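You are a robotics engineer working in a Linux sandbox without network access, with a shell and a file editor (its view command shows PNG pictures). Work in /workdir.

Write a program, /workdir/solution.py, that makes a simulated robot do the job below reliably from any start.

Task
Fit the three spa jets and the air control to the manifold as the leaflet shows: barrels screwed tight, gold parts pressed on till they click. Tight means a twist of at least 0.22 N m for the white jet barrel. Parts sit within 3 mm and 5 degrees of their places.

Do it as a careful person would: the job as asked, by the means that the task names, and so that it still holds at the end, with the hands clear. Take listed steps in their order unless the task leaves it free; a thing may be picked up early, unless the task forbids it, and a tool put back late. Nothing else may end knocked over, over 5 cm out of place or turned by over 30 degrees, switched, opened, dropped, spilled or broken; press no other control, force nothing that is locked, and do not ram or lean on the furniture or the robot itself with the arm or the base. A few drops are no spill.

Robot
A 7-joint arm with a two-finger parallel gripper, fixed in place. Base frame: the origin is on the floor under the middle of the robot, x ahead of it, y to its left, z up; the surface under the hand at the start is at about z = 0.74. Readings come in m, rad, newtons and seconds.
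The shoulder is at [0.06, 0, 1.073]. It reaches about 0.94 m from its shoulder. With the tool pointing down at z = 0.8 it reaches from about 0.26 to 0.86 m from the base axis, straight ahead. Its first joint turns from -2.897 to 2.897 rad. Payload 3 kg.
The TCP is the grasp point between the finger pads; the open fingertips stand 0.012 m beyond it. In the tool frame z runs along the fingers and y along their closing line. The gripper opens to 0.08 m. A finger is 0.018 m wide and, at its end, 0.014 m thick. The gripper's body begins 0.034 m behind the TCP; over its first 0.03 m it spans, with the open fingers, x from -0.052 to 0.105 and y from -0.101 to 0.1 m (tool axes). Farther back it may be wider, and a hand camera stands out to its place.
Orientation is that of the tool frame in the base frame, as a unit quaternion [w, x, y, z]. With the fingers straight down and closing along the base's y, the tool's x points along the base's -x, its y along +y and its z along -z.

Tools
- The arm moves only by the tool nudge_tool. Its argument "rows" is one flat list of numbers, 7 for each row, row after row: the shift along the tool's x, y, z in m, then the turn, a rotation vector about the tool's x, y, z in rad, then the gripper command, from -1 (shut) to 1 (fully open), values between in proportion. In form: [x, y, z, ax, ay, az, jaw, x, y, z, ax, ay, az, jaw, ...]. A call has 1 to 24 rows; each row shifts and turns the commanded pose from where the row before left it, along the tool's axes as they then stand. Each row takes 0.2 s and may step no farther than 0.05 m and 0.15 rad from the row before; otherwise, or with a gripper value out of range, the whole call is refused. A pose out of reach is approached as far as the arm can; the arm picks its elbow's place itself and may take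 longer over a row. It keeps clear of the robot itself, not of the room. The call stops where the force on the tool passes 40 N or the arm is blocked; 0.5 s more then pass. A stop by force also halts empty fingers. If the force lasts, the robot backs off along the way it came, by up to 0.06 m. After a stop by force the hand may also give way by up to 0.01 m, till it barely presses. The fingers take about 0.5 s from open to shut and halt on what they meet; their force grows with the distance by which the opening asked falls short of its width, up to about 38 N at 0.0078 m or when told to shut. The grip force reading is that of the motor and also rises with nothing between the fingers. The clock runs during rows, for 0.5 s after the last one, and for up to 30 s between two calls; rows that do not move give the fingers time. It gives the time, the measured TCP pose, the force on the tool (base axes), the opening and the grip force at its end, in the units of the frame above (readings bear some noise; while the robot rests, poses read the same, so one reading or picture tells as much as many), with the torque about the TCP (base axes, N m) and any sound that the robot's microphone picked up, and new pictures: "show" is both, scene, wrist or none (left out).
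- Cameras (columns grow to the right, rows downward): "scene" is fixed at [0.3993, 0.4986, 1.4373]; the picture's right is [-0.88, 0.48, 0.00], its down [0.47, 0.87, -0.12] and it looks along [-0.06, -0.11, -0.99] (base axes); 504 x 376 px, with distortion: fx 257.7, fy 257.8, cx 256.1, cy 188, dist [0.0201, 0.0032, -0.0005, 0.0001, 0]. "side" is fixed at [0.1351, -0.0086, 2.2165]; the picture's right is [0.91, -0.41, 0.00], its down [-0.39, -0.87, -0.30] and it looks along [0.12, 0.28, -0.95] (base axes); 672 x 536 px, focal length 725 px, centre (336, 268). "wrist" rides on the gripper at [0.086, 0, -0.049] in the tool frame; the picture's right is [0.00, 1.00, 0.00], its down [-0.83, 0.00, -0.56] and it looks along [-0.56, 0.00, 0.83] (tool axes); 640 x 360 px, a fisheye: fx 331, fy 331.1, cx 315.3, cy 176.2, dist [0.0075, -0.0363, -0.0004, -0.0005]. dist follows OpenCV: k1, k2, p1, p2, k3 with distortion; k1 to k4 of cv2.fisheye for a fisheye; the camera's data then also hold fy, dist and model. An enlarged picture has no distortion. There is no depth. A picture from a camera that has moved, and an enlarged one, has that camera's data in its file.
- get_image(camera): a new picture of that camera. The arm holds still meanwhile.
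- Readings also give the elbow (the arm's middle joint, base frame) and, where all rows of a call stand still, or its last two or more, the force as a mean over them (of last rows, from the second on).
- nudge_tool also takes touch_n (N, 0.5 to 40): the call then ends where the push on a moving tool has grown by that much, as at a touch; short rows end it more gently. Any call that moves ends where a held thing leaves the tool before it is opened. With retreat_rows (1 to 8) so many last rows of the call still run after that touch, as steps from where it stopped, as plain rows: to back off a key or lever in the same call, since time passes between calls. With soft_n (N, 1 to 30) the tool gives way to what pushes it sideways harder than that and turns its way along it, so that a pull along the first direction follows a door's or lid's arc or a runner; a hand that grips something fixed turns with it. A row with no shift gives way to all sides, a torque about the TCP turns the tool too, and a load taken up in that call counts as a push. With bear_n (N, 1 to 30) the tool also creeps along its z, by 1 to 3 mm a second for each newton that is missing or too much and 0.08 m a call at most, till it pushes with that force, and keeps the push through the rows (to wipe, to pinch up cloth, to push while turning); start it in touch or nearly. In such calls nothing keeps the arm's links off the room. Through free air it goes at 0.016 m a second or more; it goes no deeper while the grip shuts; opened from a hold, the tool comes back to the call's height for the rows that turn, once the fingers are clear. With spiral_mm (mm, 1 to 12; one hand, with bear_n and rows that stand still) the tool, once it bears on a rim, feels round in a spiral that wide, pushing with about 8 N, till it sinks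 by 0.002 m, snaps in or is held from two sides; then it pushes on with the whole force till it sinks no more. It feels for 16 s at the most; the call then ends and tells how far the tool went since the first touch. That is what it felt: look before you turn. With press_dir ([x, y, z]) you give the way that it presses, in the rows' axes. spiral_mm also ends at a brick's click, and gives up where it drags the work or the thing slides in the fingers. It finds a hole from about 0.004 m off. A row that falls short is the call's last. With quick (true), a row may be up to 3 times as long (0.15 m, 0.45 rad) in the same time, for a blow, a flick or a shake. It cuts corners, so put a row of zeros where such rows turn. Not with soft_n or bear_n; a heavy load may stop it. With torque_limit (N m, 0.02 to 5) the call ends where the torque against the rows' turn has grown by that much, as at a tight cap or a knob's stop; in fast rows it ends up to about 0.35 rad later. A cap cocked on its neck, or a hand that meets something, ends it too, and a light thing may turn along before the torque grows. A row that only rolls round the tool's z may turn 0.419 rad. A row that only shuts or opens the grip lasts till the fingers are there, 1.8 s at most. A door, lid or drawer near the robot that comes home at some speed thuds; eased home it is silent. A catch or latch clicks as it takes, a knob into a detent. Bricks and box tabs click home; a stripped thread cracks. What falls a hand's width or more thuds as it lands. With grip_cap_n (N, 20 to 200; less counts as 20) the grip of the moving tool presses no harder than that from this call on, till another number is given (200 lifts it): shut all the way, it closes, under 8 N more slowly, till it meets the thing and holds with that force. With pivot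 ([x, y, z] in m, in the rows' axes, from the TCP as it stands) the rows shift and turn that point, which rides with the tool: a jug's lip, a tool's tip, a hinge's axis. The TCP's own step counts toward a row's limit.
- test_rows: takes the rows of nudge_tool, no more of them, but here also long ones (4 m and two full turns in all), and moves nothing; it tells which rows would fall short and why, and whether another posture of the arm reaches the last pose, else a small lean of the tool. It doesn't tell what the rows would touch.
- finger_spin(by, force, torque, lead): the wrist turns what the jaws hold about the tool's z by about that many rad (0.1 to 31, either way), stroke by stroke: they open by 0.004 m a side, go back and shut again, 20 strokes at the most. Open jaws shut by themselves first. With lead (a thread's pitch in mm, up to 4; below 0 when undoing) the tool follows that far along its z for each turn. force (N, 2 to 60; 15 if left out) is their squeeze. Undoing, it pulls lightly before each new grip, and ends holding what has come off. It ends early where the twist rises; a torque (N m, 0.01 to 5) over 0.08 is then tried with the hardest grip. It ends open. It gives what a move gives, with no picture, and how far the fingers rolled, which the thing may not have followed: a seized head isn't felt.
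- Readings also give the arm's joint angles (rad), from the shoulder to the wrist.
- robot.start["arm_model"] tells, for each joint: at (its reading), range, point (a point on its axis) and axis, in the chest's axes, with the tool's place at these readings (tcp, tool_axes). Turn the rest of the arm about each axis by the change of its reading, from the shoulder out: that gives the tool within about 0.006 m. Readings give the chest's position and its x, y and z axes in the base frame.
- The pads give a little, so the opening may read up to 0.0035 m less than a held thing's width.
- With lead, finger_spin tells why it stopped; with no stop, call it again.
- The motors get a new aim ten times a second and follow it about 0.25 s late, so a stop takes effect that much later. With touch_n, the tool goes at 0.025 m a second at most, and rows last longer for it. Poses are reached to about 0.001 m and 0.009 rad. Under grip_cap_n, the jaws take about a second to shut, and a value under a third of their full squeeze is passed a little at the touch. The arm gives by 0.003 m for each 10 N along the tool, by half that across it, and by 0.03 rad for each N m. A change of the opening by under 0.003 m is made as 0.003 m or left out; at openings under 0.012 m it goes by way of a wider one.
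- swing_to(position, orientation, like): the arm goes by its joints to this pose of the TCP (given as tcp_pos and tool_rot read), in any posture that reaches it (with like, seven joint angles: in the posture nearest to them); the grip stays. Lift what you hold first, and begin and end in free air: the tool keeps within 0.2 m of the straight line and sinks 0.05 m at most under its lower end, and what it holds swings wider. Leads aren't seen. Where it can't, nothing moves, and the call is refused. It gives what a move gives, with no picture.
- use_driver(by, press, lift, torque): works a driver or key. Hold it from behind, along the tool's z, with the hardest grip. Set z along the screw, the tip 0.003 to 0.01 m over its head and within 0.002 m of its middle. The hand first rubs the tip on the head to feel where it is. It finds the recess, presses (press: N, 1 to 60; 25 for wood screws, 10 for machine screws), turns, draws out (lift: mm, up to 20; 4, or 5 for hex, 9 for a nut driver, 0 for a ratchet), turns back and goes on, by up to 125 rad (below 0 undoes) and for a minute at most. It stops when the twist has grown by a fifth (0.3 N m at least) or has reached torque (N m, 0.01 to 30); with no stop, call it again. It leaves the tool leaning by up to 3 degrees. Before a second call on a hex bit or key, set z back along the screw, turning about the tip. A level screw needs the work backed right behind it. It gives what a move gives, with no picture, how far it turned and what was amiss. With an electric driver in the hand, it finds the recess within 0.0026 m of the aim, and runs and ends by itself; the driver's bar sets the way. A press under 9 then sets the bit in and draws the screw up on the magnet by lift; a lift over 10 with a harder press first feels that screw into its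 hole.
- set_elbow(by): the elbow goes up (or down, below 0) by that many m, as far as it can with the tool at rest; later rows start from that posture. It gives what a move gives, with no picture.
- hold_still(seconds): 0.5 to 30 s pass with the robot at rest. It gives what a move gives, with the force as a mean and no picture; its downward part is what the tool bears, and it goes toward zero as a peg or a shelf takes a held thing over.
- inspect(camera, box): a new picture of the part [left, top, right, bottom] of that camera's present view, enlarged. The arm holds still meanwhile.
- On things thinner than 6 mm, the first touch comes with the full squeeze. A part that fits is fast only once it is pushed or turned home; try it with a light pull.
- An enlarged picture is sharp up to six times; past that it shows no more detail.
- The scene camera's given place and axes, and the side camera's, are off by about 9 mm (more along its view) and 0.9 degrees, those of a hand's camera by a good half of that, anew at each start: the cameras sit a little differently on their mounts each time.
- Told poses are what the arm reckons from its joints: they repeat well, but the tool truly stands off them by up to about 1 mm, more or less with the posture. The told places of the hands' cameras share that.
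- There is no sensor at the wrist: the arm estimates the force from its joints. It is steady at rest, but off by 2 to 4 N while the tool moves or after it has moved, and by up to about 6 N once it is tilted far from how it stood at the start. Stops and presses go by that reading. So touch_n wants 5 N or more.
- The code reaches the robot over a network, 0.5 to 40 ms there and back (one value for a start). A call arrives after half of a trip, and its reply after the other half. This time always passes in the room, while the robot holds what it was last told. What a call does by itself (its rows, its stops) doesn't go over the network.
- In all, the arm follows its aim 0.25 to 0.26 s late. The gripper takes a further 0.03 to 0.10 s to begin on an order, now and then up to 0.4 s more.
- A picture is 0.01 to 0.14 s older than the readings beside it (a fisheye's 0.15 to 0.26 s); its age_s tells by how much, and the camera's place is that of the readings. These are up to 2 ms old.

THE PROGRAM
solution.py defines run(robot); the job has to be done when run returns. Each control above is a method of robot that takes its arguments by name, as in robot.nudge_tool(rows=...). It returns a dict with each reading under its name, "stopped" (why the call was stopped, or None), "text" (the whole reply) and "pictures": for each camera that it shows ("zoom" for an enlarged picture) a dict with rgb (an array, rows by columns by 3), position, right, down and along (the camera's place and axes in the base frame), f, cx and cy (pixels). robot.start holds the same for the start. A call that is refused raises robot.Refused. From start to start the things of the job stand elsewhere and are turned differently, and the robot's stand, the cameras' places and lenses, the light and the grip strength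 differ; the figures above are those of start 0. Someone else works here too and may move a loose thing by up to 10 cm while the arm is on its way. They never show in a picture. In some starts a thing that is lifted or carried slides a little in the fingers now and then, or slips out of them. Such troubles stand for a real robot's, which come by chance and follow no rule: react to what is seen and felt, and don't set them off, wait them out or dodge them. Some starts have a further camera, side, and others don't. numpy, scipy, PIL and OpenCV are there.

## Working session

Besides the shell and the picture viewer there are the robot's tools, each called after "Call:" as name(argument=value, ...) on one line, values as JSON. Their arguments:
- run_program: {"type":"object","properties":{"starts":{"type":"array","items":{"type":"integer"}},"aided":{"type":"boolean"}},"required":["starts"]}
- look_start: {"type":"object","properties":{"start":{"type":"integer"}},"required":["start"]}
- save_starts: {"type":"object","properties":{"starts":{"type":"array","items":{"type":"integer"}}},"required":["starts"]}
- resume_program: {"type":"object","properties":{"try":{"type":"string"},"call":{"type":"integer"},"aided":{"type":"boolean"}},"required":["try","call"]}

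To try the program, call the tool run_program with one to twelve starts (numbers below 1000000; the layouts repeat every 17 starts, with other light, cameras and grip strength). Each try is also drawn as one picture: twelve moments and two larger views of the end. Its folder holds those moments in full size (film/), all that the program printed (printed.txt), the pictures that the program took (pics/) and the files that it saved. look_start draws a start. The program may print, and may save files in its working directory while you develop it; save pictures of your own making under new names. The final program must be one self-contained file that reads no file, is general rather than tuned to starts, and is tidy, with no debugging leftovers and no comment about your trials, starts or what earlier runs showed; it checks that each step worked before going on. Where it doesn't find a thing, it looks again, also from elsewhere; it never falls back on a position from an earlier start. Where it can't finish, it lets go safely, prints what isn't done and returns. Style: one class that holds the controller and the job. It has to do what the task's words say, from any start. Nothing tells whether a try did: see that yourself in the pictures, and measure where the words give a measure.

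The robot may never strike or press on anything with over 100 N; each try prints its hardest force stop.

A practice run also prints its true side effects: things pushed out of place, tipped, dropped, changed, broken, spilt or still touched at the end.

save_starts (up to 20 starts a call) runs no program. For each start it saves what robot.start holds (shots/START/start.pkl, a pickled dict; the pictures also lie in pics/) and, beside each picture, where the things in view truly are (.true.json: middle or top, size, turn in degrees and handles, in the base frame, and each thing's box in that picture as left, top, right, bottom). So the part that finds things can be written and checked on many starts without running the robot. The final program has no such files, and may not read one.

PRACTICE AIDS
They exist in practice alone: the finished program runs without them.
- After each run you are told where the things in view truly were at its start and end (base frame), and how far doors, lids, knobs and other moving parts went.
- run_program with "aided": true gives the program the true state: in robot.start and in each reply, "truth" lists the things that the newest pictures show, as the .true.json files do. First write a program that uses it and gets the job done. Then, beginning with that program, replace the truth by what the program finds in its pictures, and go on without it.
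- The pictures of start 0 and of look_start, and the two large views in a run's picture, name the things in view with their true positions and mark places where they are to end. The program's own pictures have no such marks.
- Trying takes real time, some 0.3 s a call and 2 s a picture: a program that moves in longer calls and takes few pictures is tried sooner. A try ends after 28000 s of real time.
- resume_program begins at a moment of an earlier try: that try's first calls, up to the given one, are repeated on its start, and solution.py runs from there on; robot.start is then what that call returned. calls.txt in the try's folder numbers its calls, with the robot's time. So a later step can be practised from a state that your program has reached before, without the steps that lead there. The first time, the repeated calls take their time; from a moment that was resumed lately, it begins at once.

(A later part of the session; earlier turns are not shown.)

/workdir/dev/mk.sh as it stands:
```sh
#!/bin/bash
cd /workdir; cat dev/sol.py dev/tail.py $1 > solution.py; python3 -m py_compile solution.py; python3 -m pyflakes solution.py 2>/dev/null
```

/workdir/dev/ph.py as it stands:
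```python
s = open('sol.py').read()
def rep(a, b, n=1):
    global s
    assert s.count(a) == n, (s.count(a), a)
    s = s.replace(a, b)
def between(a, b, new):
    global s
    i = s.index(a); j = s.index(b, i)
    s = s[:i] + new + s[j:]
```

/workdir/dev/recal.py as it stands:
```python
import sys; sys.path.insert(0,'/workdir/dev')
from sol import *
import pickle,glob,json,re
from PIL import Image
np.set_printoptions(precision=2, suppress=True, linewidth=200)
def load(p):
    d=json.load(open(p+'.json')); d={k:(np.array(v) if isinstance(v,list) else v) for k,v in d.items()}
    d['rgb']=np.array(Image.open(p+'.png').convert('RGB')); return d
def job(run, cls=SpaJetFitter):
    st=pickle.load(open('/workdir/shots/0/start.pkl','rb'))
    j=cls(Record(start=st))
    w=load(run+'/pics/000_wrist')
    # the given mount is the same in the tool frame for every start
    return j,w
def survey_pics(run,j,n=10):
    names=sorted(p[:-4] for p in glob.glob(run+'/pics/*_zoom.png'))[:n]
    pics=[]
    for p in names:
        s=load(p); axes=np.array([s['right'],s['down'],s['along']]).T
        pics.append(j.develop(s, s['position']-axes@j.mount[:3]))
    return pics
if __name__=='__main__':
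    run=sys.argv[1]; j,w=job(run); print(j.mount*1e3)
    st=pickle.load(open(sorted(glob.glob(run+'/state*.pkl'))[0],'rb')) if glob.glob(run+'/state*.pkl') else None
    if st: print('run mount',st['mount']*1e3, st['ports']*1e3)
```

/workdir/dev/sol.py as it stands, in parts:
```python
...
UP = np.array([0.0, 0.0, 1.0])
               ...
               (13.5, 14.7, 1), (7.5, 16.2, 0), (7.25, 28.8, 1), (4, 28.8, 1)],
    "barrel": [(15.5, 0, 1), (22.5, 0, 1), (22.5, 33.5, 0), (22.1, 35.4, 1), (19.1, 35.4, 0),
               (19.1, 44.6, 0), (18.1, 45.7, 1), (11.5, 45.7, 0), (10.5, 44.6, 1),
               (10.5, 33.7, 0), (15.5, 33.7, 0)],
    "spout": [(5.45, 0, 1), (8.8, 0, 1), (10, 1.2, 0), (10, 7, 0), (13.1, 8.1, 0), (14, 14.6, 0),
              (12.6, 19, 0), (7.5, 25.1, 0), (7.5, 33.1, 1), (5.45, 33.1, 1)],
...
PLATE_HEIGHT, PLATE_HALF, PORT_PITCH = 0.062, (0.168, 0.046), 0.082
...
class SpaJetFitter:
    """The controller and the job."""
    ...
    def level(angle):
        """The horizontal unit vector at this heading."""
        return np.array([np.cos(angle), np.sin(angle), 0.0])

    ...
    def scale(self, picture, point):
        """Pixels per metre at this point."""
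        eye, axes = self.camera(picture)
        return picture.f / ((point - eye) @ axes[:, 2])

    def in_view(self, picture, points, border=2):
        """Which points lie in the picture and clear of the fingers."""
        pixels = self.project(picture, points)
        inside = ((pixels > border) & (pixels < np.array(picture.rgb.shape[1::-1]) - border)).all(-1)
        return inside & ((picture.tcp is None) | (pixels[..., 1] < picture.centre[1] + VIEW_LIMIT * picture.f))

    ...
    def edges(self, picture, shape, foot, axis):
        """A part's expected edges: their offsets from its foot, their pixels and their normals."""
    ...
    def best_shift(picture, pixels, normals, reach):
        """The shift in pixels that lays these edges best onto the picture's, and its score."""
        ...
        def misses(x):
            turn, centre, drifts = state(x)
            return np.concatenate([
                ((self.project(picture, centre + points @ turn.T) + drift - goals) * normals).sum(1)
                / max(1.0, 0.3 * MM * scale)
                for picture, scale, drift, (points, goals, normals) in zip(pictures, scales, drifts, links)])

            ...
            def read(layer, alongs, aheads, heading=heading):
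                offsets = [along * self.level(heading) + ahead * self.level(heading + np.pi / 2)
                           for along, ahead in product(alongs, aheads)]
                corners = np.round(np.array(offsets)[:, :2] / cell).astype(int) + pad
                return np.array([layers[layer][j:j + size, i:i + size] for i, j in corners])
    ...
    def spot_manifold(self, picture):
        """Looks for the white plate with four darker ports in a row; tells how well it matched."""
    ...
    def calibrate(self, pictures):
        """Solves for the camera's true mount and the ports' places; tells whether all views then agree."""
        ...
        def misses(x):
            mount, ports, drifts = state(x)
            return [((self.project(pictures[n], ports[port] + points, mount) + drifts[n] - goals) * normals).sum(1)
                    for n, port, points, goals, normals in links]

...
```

```bash
cd /workdir/dev && python3 - <<'EOF'
exec(open('ph.py').read())
rep('''    "barrel": [(15.5, 0, 1), (22.5, 0, 1), (22.5, 33.5, 0), (22.1, 35.4, 1), (19.1, 35.4, 0),
               (19.1, 44.6, 0), (18.1, 45.7, 1), (11.5, 45.7, 0), (10.5, 44.6, 1),
               (10.5, 33.7, 0), (15.5, 33.7, 0)],
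''','''    "barrel": [(16.7, 0, 1), (20.9, 0, 1), (22.5, 2.1, 0), (22.5, 33.5, 0), (22.1, 35.4, 1),
               (19.1, 35.4, 0), (19.1, 44.6, 0), (18.1, 45.7, 1), (11.5, 45.7, 0), (10.5, 44.6, 1),
               (10.5, 33.7, 0), (15.5, 33.7, 0), (15.5, 1.6, 1)],
''')
open('sol.py','w').write(s)
EOF
cd ..; sed -n 765,895p dev/sol.py; python3 - <<'EOF'
from PIL import Image, ImageDraw
import glob,os
fs=sorted(glob.glob('runs/061_start67/pics/*_zoom.png'))[:20]+sorted(glob.glob('runs/060_start48/pics/*_zoom.png'))[:20]
cols=10;w=160;h=160
W=Image.new('RGB',(w*cols,h*((len(fs)+cols-1)//cols)))
for i,f in enumerate(fs):
    im=Image.open(f).convert('RGB'); im.thumbnail((w,h)); ImageDraw.Draw(im).text((4,2),os.path.basename(f)[:4],fill=(255,0,0)); W.paste(im,((i%cols)*w,(i//cols)*h))
W.save('/tmp/s64.png')
EOF
```

```text
    def ground(self, middle, half, cell, height):
        """A square grid of points at this height, rows along y."""
        ticks = np.arange(-half, half, cell)
        return np.stack(np.broadcast_arrays(middle[0] + ticks[None], middle[1] + ticks[:, None], height), -1)

    def best_place(self, grid, layers, headings, rate):
        """The place and heading that rate best; rate reads the layers by offsets along and ahead."""
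        cell, size = grid[0, 1, 0] - grid[0, 0, 0], len(grid)
        pad = int(0.25 / cell)
        layers = [np.pad(layer, pad, mode="edge") for layer in layers]
        best = -np.inf, None, None
        for heading in headings:
            def read(layer, alongs, aheads, heading=heading):
                offsets = [along * self.level(heading) + ahead * self.level(heading + np.pi / 2)
                           for along, ahead in product(alongs, aheads)]
                corners = np.round(np.array(offsets)[:, :2] / cell).astype(int) + pad
                return np.array([layers[layer][j:j + size, i:i + size] for i, j in corners])
            rating = rate(read)
            place = np.unravel_index(rating.argmax(), rating.shape)
            if rating[place] > best[0]:
                best = rating[place], grid[place].copy(), heading
        return best

    def spot_manifold(self, picture):
        """Looks for the white plate with four darker ports in a row; tells how well it matched."""
        grid = self.ground((0.2, 0.0), 0.8, 4 * MM, self.table + PLATE_HEIGHT + 0.006)
        pale = self.sample(picture.rgb.min(2), self.project(picture, grid)) * self.in_view(picture, grid) + 5
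        layers = [np.log(cv2.GaussianBlur(pale, (0, 0), 1)),
                  cv2.erode(np.log(cv2.GaussianBlur(pale, (0, 0), 2)), np.ones((3, 3)))]
        row = (np.arange(4) - 1.5) * PORT_PITCH

        def rate(read):
            plate = read(0, (-0.15, -PORT_PITCH, 0, PORT_PITCH, 0.15), (-0.025, 0.025))
            white = plate.mean(0)
            ports = np.minimum(white - read(1, row, [0]).max(0), 0.6)
            beside = white - np.maximum(read(0, row, [-0.065]).mean(0), read(0, row, [0.065]).mean(0))
            return ports + np.minimum(ports, beside) - 2 * (white - plate.min(0))

        rating, middle, heading = self.best_place(grid, layers, np.radians(np.arange(0, 180, 2)), rate)
        if rating > 0.15:
            middle[2] = self.table + PLATE_HEIGHT
            self.heading = self.azimuth(middle) + (heading - self.azimuth(middle)) % np.pi
            self.ports = middle + np.outer(row, self.level(self.heading))
        return rating

    def calibrate(self, pictures):
        """Solves for the camera's true mount and the ports' places; tells whether all views then agree."""
        shape, given = self.shapes["port"], self.mount.copy()

        def state(x):
            drifts = x[15:].reshape(-1, 2) * [[picture.f / 0.2] for picture in pictures]
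            return x[:6], np.c_[x[6:14].reshape(4, 2), np.full(4, x[14])], drifts

        def misses(x):
            mount, ports, drifts = state(x)
            return [((self.project(pictures[n], ports[port] + points, mount) + drifts[n] - goals) * normals).sum(1)
                    for n, port, points, goals, normals in links]

        x = np.r_[given, self.ports[:, :2].ravel(), self.ports[0, 2], np.zeros(2 * len(pictures))]
        for search, reach in ((0.032, 4), (0.012, 4), (0.006, 2), (None, 5), (None, 3), (None, 2)):
            drifts, links, trust = state(x)[2], [], []
            for (n, picture), (port, foot) in product(enumerate(pictures), enumerate(self.ports)):
                if not self.in_view(picture, foot + 0.02 * UP, 40):
                    continue
                points, pixels, normals = self.edges(picture, shape, foot, UP)
                if search:
                    shift = self.best_shift(picture, pixels, normals, search * self.scale(picture, foot))[0]
                    points, normals, weight = points.mean(0, keepdims=True), np.eye(2), np.full(2, 5.0)
                    goals = self.project(picture, foot + points) + shift
                else:
                    way, weight = self.snap(picture, pixels + drifts[n], normals, reach)
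                    goals = pixels + drifts[n] + normals * way[:, None]
                links.append((n, port, points, goals, normals))
                trust.append(weight)
            weights, sharp = 0.3 * np.concatenate(trust), reach if search else 0.7
            x = least_squares(lambda x: np.r_[(x[:6] - given) / 0.01, x[15:] / (0.3 * MM),
                                              weights * np.arcsinh(np.concatenate(misses(x)) / sharp)],
                              x, x_scale=MM, max_nfev=30 if search else 10).x
            self.mount, self.ports, _ = state(x)
        self.table = self.ports[0, 2] - PLATE_HEIGHT
        row = self.ports[3] - self.ports[0]
        self.heading = self.wrap(np.arctan2(row[1], row[0]), self.heading)
        supports = np.zeros(len(pictures))
        for (n, *_), weight, miss in zip(links, trust, misses(x)):
            supports[n] = max(supports[n], np.mean(weight * (np.abs(miss) < 1)))
        spacing = np.linalg.norm(np.diff(self.ports, axis=0), axis=1)
        return supports[1:].min() > 0.45 and np.ptp(spacing) < 2 * MM

    def hues_at(self, picture, alongs, aheads, height):
        points = np.array([[self.manifold_point(along, ahead, height) for along in alongs] for ahead in aheads])
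        return self.sample(picture.hues, self.project(picture, points))[self.in_view(picture, points)]

    def learn_hues(self, picture):
        """Takes the hues of the bare table and of white from the manifold's surroundings."""
        beside = self.hues_at(picture, np.linspace(-0.25, 0.25, 50), (-0.11, -0.08, 0.08, 0.11), 0)
        plate = self.hues_at(picture, (-PORT_PITCH, 0, PORT_PITCH), np.linspace(-0.03, 0.03, 9), PLATE_HEIGHT)
        self.table_hue, self.white_hue = np.median(beside, 0), np.median(plate, 0)

    def labels_behind(self, picture):
        """Whether the ports' labels face away from the robot, which puts AIR at the other end."""
        alongs = np.add.outer((np.arange(4) - 1.5) * PORT_PITCH, np.linspace(-0.012, 0.012, 13)).ravel()
        ahead, behind = (self.hues_at(picture, alongs, side * np.linspace(0.032, 0.04, 5), PLATE_HEIGHT)[:, 2]
                         for side in (1, -1))
        return behind.std() > 2 * ahead.std()

    def map_table(self, pictures):
        """Finds the table's outline and the foot of the leaflet; tells whether the leaflet showed."""
        grid = self.ground(self.manifold_point(0), 0.76, 4 * MM, self.table)
        bare = np.zeros(grid.shape[:2], np.float32)
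        seen = np.zeros(grid.shape[:2], bool)
        for picture in pictures:
            hues = self.sample(cv2.GaussianBlur(picture.hues, (0, 0), 1), self.project(picture, grid))
            shown = self.in_view(picture, grid)
            bare[shown & (np.linalg.norm((hues - self.table_hue)[..., :2], axis=-1) < 0.085)] = 1
            seen |= shown
        solid = cv2.morphologyEx(bare.astype(np.uint8), cv2.MORPH_OPEN, np.ones((7, 7), np.uint8))
        _, labels, stats, _ = cv2.connectedComponentsWithStats(solid)
        top = grid[labels == 1 + stats[1:, cv2.CC_STAT_AREA].argmax()]
        self.table_edge = cv2.convexHull(top[:, :2].astype(np.float32))
        front = np.linspace(-0.2, 0.2, 15)

        def rate(read):
            edge = read(0, front, (0.005, 0.015)).mean(0) + read(1, front, (-0.005, -0.03)).mean(0)
            ends = (read(0, (-LEAFLET_HALF - 0.008, LEAFLET_HALF + 0.008), (-0.008, -0.016)).mean(0)
                    + read(1, (-LEAFLET_HALF + 0.006, LEAFLET_HALF - 0.006), (-0.008, -0.016)).mean(0))
            return edge + 0.5 * ends - 2 + 0.5 * read(2, (-0.2, 0.2), (-0.12,)).min(0)

        inside = np.zeros(grid.shape[:2], np.float32)
        cv2.fillConvexPoly(inside, np.round((self.table_edge - grid[0, 0, :2]) / (4 * MM)).astype(np.int32), 1)
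        layers = [cv2.GaussianBlur(layer, (0, 0), 0.8) for layer in (bare, seen * (1 - bare) * inside, inside)]
```

View /tmp/s64.png

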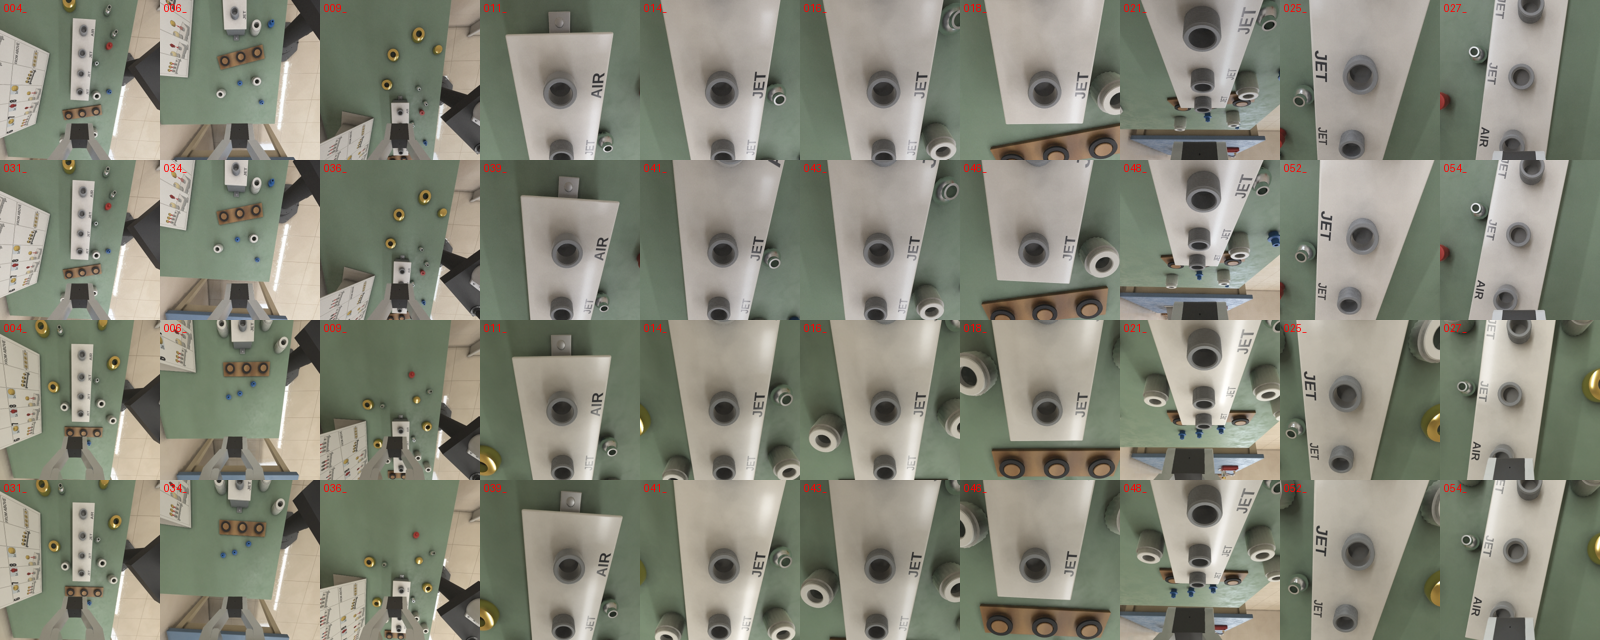

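```bash
cd /workdir && cat > dev/cal7.py <<'EOF'
exec(open('/workdir/dev/recal.py').read().split("if __name__")[0])
from multiprocessing import Pool
import os
def one(a):
    run,seed=a
    j,w=job(run); pics=survey_pics(run,j); rng=np.random.default_rng(seed)
    j.spot_manifold(pics[0])
    if seed:
        j.ports[:,:2]+=rng.normal(0,0.002,2); c=j.ports.mean(0); j.heading+=rng.normal(0,0.015); j.ports=c+np.outer((np.arange(4)-1.5)*PORT_PITCH,j.level(j.heading))
    p0=j.ports.copy()
    ok=j.calibrate([pics[0]]+pics[3:])
    return run,seed,ok,j.mount*1e3,j.ports[0]*1e3,(j.ports-p0)[[0,3]].ravel()*1e3
if __name__=='__main__':
    print(os.cpu_count())
    with Pool(min(8,os.cpu_count())) as P:
        for r in P.imap(one,[(r,s) for r in sys.argv[2:] for s in range(int(sys.argv[1]))]): print(*r,flush=True)
EOF
time OMP_NUM_THREADS=1 OPENBLAS_NUM_THREADS=1 python3 dev/cal7.py 6 runs/061_start67 runs/060_start48
```

```text
2
runs/061_start67 0 True [  0.36 -45.04 -75.07   0.5   -4.83  -3.9 ] [438.22 333.74 801.  ] [-13.19   0.04  -1.    -4.1    9.67  -1.  ]
runs/061_start67 1 False [ -1.53 -52.02 -76.82  -3.46  -4.3   -3.64] [443.95 330.35 798.33] [-8.56 -5.44 -3.67  1.05  5.42 -3.67]
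runs/061_start67 2 False [ -1.5  -51.78 -76.76  -3.11  -4.13  -4.1 ] [443.77 330.47 798.37] [-7.51 -1.61 -3.63  0.28  7.19 -3.63]
runs/061_start67 3 True [  0.36 -45.04 -75.07   0.52  -4.84  -3.92] [438.22 333.74 801.  ] [-17.78   4.58  -1.    -7.67  15.36  -1.  ]
runs/061_start67 4 False [ -1.53 -51.86 -76.67  -3.42  -4.35  -3.9 ] [443.8  330.53 798.31] [-8.33 -5.13 -3.69  4.51  9.42 -3.69]
runs/061_start67 5 False [ -1.53 -51.92 -76.86  -3.25  -4.24  -3.91] [443.93 330.38 798.41] [-5.57 -0.32 -3.59  2.6   8.94 -3.59]
runs/060_start48 0 True [  5.58 -42.02 -86.12  -4.75  -5.58  -7.29] [508.82 262.94 801.18] [-14.59   1.24  -0.82  -5.78  10.91  -0.82]
runs/060_start48 1 False [  2.78 -48.93 -87.56  -8.67  -4.58  -6.81] [515.01 260.31 798.22] [-9.5  -3.48 -3.78 -0.2   7.49 -3.78]
runs/060_start48 2 True [  5.6  -42.01 -86.12  -4.76  -5.7   -7.34] [508.81 262.95 801.18] [-14.46   2.86  -0.82  -6.67  11.4   -0.82]
runs/060_start48 3 True [  5.59 -42.01 -86.13  -4.76  -5.66  -7.27] [508.81 262.95 801.19] [-19.19   5.79  -0.81  -9.34  16.61  -0.81]
runs/060_start48 4 False [  3.59 -45.4  -86.31  -7.16  -5.3   -7.53] [512.08 262.39 799.24] [-12.04  -1.27  -2.76   0.62  13.2   -2.76]
runs/060_start48 5 False [  2.94 -49.12 -87.47  -8.94  -4.77  -6.94] [514.97 260.17 798.04] [-6.53  1.46 -3.96  1.32 10.84 -3.96]
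real	0m47.971s
user	1m29.716s
sys	0m2.033s
```

```bash
cd /workdir && cat > dev/cal8.py <<'EOF'
exec(open('/workdir/dev/recal.py').read().split("if __name__")[0])
import inspect,textwrap,sol
src=textwrap.dedent(inspect.getsource(SpaJetFitter.calibrate))
src=src.replace("x = least_squares(","res = least_squares(").replace("max_nfev=30 if search else 10).x","max_nfev=30 if search else 10); x=res.x; print(search,reach,res.nfev,res.status,round(res.cost,1),x[:6]*1e3,x[14]*1e3, [(l[0],l[1],np.round(m).astype(int).tolist()) for l,m in zip(links,misses(x))] if search else '')")
ns=dict(vars(sol)); exec(src,ns); SpaJetFitter.calibrate=ns['calibrate']
exec(open('/workdir/dev/cal7.py').read().split('import os')[1].split("if __name__")[0])
for s in (0,1): print(one((sys.argv[1],s)))
EOF
python3 dev/cal8.py runs/061_start67
```

```text
0.032 4 19 2 31.6 [ -0.43 -51.72 -77.64  -3.27  -3.92  -4.34] 797.658456623898 [(0, 0, [1, 2]), (0, 1, [0, 3]), (0, 2, [0, 0]), (0, 3, [-1, -1]), (1, 0, [0, -1]), (2, 1, [-1, 0]), (3, 2, [0, -1]), (4, 3, [0, 0]), (5, 1, [0, 0]), (5, 2, [1, 0]), (5, 3, [0, -1]), (6, 2, [9, 56]), (7, 1, [-1, 36]), (7, 2, [-12, -3])]
0.012 4 11 2 13.9 [  0.52 -45.46 -76.05  -0.18  -6.24  -5.13] 801.0038715454338 [(0, 0, [1, 2]), (0, 1, [0, 1]), (0, 2, [-1, -2]), (0, 3, [0, -1]), (1, 0, [0, 0]), (2, 1, [0, 0]), (3, 2, [-1, 0]), (4, 3, [0, 0]), (5, 1, [1, 0]), (5, 2, [0, 0]), (5, 3, [-1, 0]), (6, 2, [1, 0]), (7, 1, [1, 1]), (7, 2, [-5, -41])]
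0.006 2 7 2 2.7 [  0.21 -45.3  -73.78  -0.02  -4.34  -2.25] 801.02613114797 [(0, 0, [-1, 1]), (0, 1, [1, -1]), (0, 2, [0, 0]), (0, 3, [0, 0]), (1, 0, [0, 0]), (2, 1, [0, 0]), (3, 2, [0, 0]), (4, 3, [0, 0]), (5, 1, [0, 0]), (5, 2, [0, 1]), (5, 3, [0, -1]), (6, 2, [0, 0]), (7, 1, [0, 0])]
None 5 10 0 272.1 [  0.34 -44.99 -75.18   0.1   -4.85  -3.  ] 801.1658632045061 
None 3 8 2 165.3 [  0.35 -45.03 -75.12   0.32  -4.82  -3.57] 801.054510394276 
None 2 8 2 121.6 [  0.36 -45.04 -75.07   0.5   -4.83  -3.9 ] 800.9997864334646 
('runs/061_start67', 0, np.True_, array([  0.36, -45.04, -75.07,   0.5 ,  -4.83,  -3.9 ]), array([438.22, 333.74, 801.  ]), array([-13.19,   0.04,  -1.  ,  -4.1 ,   9.67,  -1.  ]))
0.032 4 14 2 30.5 [  0.34 -52.18 -76.94  -3.52  -5.21  -4.96] 797.4462427996001 [(0, 0, [-1, 3]), (0, 1, [0, 3]), (0, 2, [1, 0]), (0, 3, [1, -2]), (1, 0, [0, -1]), (2, 1, [-2, 0]), (3, 2, [0, -1]), (4, 3, [0, 0]), (5, 1, [1, 0]), (5, 2, [1, -1]), (5, 3, [-1, 0]), (6, 2, [3, 51]), (7, 1, [-1, 37]), (7, 2, [-16, -3])]
0.012 4 10 2 27.9 [ -0.09 -51.73 -77.6   -2.38  -3.83  -3.21] 797.4054303938398 [(0, 0, [0, 3]), (0, 1, [1, 2]), (0, 2, [1, 0]), (0, 3, [-1, -2]), (1, 0, [0, -1]), (2, 1, [-1, 0]), (3, 2, [-1, 0]), (4, 3, [1, 0]), (5, 1, [1, 0]), (5, 2, [0, -1]), (5, 3, [-1, 0]), (6, 2, [1, 48]), (7, 1, [2, 38]), (7, 2, [-11, -3])]
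0.006 2 15 2 30.6 [ -1.58 -53.   -76.48  -5.88  -5.76  -0.16] 796.8013965500896 [(0, 0, [0, 3]), (0, 1, [0, 1]), (0, 2, [1, -1]), (0, 3, [0, -2]), (1, 0, [0, 0]), (2, 1, [0, 0]), (3, 2, [0, 0]), (4, 3, [0, 0]), (5, 1, [0, 0]), (5, 2, [1, 0]), (5, 3, [-1, 0]), (6, 2, [1, 27]), (7, 1, [-2, 23]), (7, 2, [0, -1])]
None 5 10 0 398.0 [ -1.72 -52.22 -76.78  -3.61  -3.96  -0.98] 797.9302394693317 
None 3 10 0 266.8 [ -1.57 -52.27 -76.69  -4.15  -4.33  -2.51] 798.0640921756482 
None 2 10 0 213.3 [ -1.53 -52.02 -76.82  -3.46  -4.3   -3.64] 798.3346164455651 
('runs/061_start67', 1, np.False_, array([ -1.53, -52.02, -76.82,  -3.46,  -4.3 ,  -3.64]), array([443.95, 330.35, 798.33]), array([-8.56, -5.44, -3.67,  1.05,  5.42, -3.67]))
```

```bash
cd /workdir/dev && python3 - <<'EOF'
exec(open('ph.py').read())
rep('''                if not self.in_view(picture, foot + 0.02 * UP, 40):
                    continue
                points, pixels, normals = self.edges(picture, shape, foot, UP)
                if search:
                    shift = self.best_shift(picture, pixels, normals, search * self.scale(picture, foot))[0]
''','''                window = search * self.scale(picture, foot)
                if not self.in_view(picture, foot + 0.02 * UP, 40 + window):
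                    continue
                points, pixels, normals = self.edges(picture, shape, foot, UP)
                if search:
                    shift = self.best_shift(picture, pixels, normals, window)[0]
''')
rep('((0.032, 4), (0.012, 4), (0.006, 2), (None, 5), (None, 3), (None, 2))','((0.032, 4), (0.012, 4), (0.006, 2), (0, 5), (0, 3), (0, 2))')
open('sol.py','w').write(s)
EOF
cd ..; time OMP_NUM_THREADS=1 OPENBLAS_NUM_THREADS=1 python3 dev/cal7.py 6 runs/061_start67 runs/060_start48 | cut -c1-110;  OMP_NUM_THREADS=1 OPENBLAS_NUM_THREADS=1 python3 dev/cal7.py 3 runs/061_start{58,59,60,61,62,63,64,65,66,68,69} runs/060_start{46,47,49,50,51,52,53,54,55,56,57} runs/058_start34 | cut -c6-90
```

```text
2
runs/061_start67 0 True [  0.36 -45.04 -75.07   0.53  -4.84  -3.96] [438.22 333.74 801.  ] [-13.19   0.04  -1.
runs/061_start67 1 True [  0.36 -45.04 -75.06   0.54  -4.81  -4.02] [438.22 333.74 800.99] [-14.29  -2.06  -1.
runs/061_start67 2 True [  0.36 -45.03 -75.07   0.54  -4.81  -3.98] [438.22 333.74 801.  ] [-13.05   1.65  -1.
runs/061_start67 3 True [  0.36 -45.04 -75.07   0.52  -4.82  -3.93] [438.22 333.74 801.  ] [-17.79   4.58  -1.
runs/061_start67 4 True [  0.36 -45.04 -75.07   0.52  -4.82  -3.99] [438.22 333.74 801.  ] [-13.91  -1.92  -1.
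runs/061_start67 5 True [  0.36 -45.04 -75.06   0.53  -4.85  -3.86] [438.22 333.73 800.99] [-11.28   3.03  -1.
runs/060_start48 0 True [  5.59 -42.02 -86.11  -4.75  -5.67  -7.3 ] [508.82 262.94 801.17] [-14.58   1.25  -0.
runs/060_start48 1 True [  5.58 -42.02 -86.11  -4.76  -5.57  -7.25] [508.81 262.94 801.17] [-15.69  -0.85  -0.
runs/060_start48 2 True [  5.58 -42.01 -86.13  -4.76  -5.63  -7.26] [508.82 262.95 801.18] [-14.45   2.86  -0.
runs/060_start48 3 True [  5.6  -42.01 -86.13  -4.74  -5.71  -7.31] [508.82 262.95 801.19] [-19.19   5.79  -0.
runs/060_start48 4 True [  5.57 -42.01 -86.12  -4.73  -5.58  -7.22] [508.81 262.95 801.18] [-15.31  -0.71  -0.
runs/060_start48 5 True [  5.58 -42.02 -86.12  -4.75  -5.61  -7.22] [508.82 262.94 801.17] [-12.67   4.23  -0.

061_start58 0 True [ -0.2  -39.8  -96.37   2.3   -3.31   4.41] [ 297.62 -403.34  801.
061_start58 1 True [ -0.2  -39.8  -96.37   2.33  -3.31   4.42] [ 297.62 -403.35  801.
061_start58 2 True [ -0.2  -39.81 -96.37   2.27  -3.34   4.44] [ 297.62 -403.35  801.
061_start59 0 True [ -4.28 -44.69 -94.14  -7.67   3.25   1.85] [508.73 262.96 800.73]
061_start59 1 True [ -4.28 -44.69 -94.12  -7.64   3.24   1.85] [508.73 262.96 800.72]
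061_start59 2 True [ -4.28 -44.69 -94.12  -7.63   3.22   1.87] [508.73 262.96 800.71]
061_start60 0 True [  5.06 -44.24 -95.98   7.19   4.89   3.38] [471.27 297.43 802.64]
061_start60 1 True [  5.05 -44.23 -95.98   7.18   4.9    3.47] [471.27 297.43 802.66]
061_start60 2 True [  5.04 -44.24 -95.97   7.2    4.93   3.48] [471.27 297.43 802.64]
061_start61 0 True [  0.23 -46.66 -95.07   2.5   13.66   2.59] [ 298.71 -401.77  801.
061_start61 1 True [  0.23 -46.68 -95.06   2.44  13.72   2.46] [ 298.7  -401.76  801.
061_start61 2 True [  0.23 -46.7  -95.05   2.37  13.73   2.46] [ 298.69 -401.77  801.
061_start62 0 True [ -2.71 -52.83 -77.75  -2.35   1.88   1.2 ] [595.2  -24.62 801.39]
061_start62 1 True [ -2.71 -52.83 -77.76  -2.34   1.89   1.22] [595.21 -24.62 801.4 ]
061_start62 2 True [ -2.71 -52.82 -77.76  -2.3    1.92   1.16] [595.2  -24.63 801.4 ]
061_start63 0 True [  3.53 -43.84 -96.43   7.06   1.71   0.06] [579.67 333.74 801.94]
061_start63 1 True [  3.53 -44.   -96.31   6.95   1.73  -0.09] [579.7  333.72 801.67]
061_start63 2 True [  3.54 -43.99 -96.32   6.97   1.7   -0.13] [579.7  333.73 801.68]
061_start64 0 True [ -0.37 -46.79 -87.49   5.42   2.9    6.99] [577.99 262.8  802.54]
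061_start64 1 True [ -0.38 -46.79 -87.49   5.43   2.95   6.99] [577.99 262.8  802.55]
061_start64 2 True [ -0.38 -46.79 -87.49   5.43   2.94   6.94] [577.99 262.79 802.54]
061_start65 0 True [ -1.81 -44.86 -98.5   -1.37   3.7   -4.17] [508.04 261.27 801.04]
061_start65 1 True [ -1.83 -44.85 -98.51  -1.36   3.78  -4.22] [508.03 261.26 801.06]
061_start65 2 True [ -1.82 -44.85 -98.5   -1.36   3.7   -4.16] [508.05 261.28 801.05]
061_start66 0 True [  2.25 -44.   -87.36  -0.51  -3.38   1.1 ] [506.07 333.45 802.78]
061_start66 1 True [  2.24 -44.03 -87.33  -0.62  -3.37   1.33] [506.1  333.44 802.75]
061_start66 2 True [  2.24 -44.04 -87.33  -0.65  -3.36   1.32] [506.1  333.44 802.74]
061_start68 0 True [ -2.87 -40.58 -88.29   5.7   -3.53  -2.58] [508.73 263.09 802.05]
061_start68 1 True [ -2.87 -40.58 -88.29   5.72  -3.5   -2.57] [508.73 263.1  802.05]
061_start68 2 True [ -2.88 -40.58 -88.3    5.68  -3.46  -2.65] [508.73 263.09 802.06]
061_start69 0 True [ -4.4  -37.68 -91.59   4.24  -2.86  -8.69] [542.45 228.27 800.69]
061_start69 1 True [ -4.39 -37.68 -91.6    4.22  -2.91  -8.76] [542.46 228.27 800.7 ]
061_start69 2 True [ -4.41 -37.67 -91.6    4.25  -2.83  -8.68] [542.45 228.27 800.7 ]
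060_start46 0 True [ -5.68 -45.29 -90.99  -1.82  -6.14   5.07] [579.21 333.25 801.16]
060_start46 1 True [ -5.68 -45.29 -91.    -1.85  -6.14   5.11] [579.21 333.25 801.16]
060_start46 2 True [ -5.68 -45.3  -90.99  -1.84  -6.18   5.1 ] [579.21 333.25 801.15]
060_start47 0 True [  0.01 -38.44 -81.84  -2.28  -2.66   1.58] [577.6  262.43 801.95]
060_start47 1 True [  0.02 -38.44 -81.84  -2.22  -2.71   1.52] [577.6  262.43 801.94]
060_start47 2 True [  0.02 -38.45 -81.84  -2.3   -2.72   1.51] [577.59 262.42 801.95]
060_start49 0 True [  3.78 -42.5  -88.19   4.91   0.86  -2.06] [506.84 334.21 801.62]
060_start49 1 True [  3.78 -42.51 -88.2    4.85   0.88  -2.08] [506.84 334.21 801.62]
060_start49 2 True [  3.78 -42.5  -88.2    4.87   0.86  -2.09] [506.84 334.2  801.63]
060_start50 0 True [  0.73 -43.02 -89.06  -4.59  11.09   3.5 ] [437.47 332.51 801.94]
060_start50 1 True [  0.72 -43.04 -89.06  -4.66  11.17   3.5 ] [437.48 332.51 801.94]
060_start50 2 True [  0.72 -43.04 -89.06  -4.67  11.16   3.5 ] [437.46 332.52 801.94]
060_start51 0 True [  5.02 -43.43 -93.62  -2.06   0.77   8.98] [508.43 263.04 801.46]
060_start51 1 True [  5.02 -43.42 -93.64  -2.06   0.79   8.96] [508.43 263.03 801.48]
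060_start51 2 True [  5.03 -43.43 -93.63  -2.09   0.75   8.92] [508.43 263.04 801.46]
060_start52 0 True [ -2.37 -45.73 -82.72  -3.27   3.95  -3.17] [544.33 226.91 801.14]
060_start52 1 True [ -2.33 -45.83 -82.62  -3.58   3.76  -3.37] [544.31 226.93 801.04]
060_start52 2 True [ -2.37 -45.72 -82.73  -3.26   3.94  -3.17] [544.32 226.91 801.15]
060_start53 0 True [  2.71 -43.59 -91.03  -8.09   1.21   2.03] [507.94 262.24 801.51]
060_start53 1 True [  2.71 -43.59 -91.02  -8.07   1.22   2.  ] [507.94 262.23 801.5 ]
060_start53 2 True [  2.71 -43.59 -91.03  -8.1    1.23   2.07] [507.94 262.23 801.5 ]
060_start54 0 True [ -3.19 -40.79 -91.22  10.33  -3.47  -7.67] [509.34 403.68 801.65]
060_start54 1 True [ -3.18 -40.75 -91.16  10.84  -3.51  -7.61] [509.51 403.54 801.64]
060_start54 2 True [ -3.19 -40.8  -91.21  10.31  -3.47  -7.64] [509.34 403.69 801.65]
060_start55 0 True [ -2.33 -41.93 -89.77  -9.67   1.22   5.04] [437.99 333.41 800.63]
060_start55 1 True [ -2.32 -41.94 -89.76  -9.64   1.17   5.04] [438.   333.41 800.61]
060_start55 2 True [ -2.33 -41.95 -89.76  -9.71   1.21   5.07] [438.   333.41 800.61]
060_start56 0 True [ -0.28 -41.07 -93.71  -3.63  -0.71  -1.79] [542.67 297.97 801.7 ]
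060_start56 1 True [ -0.28 -41.07 -93.7   -3.63  -0.74  -1.77] [542.67 297.98 801.7 ]
060_start56 2 True [ -0.27 -41.06 -93.72  -3.61  -0.75  -1.88] [542.66 297.98 801.72]
060_start57 0 True [ -0.06 -45.55 -81.75   1.22  -4.93   0.53] [645.76 -73.22 801.09]
060_start57 1 True [ -0.06 -45.54 -81.76   1.24  -4.88   0.49] [645.76 -73.22 801.11]
060_start57 2 True [ -0.05 -45.53 -81.76   1.29  -4.92   0.45] [645.76 -73.22 801.11]
058_start34 0 True [ -1.6  -38.86 -82.68  -9.23  -3.67  15.88] [508.14 262.12 801.12]
058_start34 1 True [ -1.59 -38.86 -82.67  -9.17  -3.68  15.85] [508.15 262.12 801.09]
058_start34 2 True [ -1.6  -38.86 -82.67  -9.2   -3.65  15.84] [508.15 262.11 801.1 ]
real	0m38.351s
user	1m9.664s
sys	0m2.057s
```

```bash
cd /workdir && cp dev/sol.py dev/sol_v8.py && sed -e "s/^TESTS = .*/TESTS = [('barrel', 1), ('ring', 1), ('cap', 0), ('barrel', 2), ('ring', 2), ('barrel', 3)]/" dev/drop2.py > dev/drop3.py && cat >> dev/drop3.py <<'EOF'
    raise RuntimeError('practice build, not the job')
EOF
tail -12 dev/drop3.py; dev/mk.sh dev/drop3.py
```

```text
TESTS = [('barrel', 1), ('ring', 1), ('cap', 0), ('barrel', 2), ('ring', 2), ('barrel', 3)]
ATTEMPTS = 8


def run(robot):
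    job = Dropper(Spy(robot))
    try:
        job.run()
    except Exception:
        log(traceback.format_exc()); raise
    job.say('END')
    raise RuntimeError('practice build, not the job')
```

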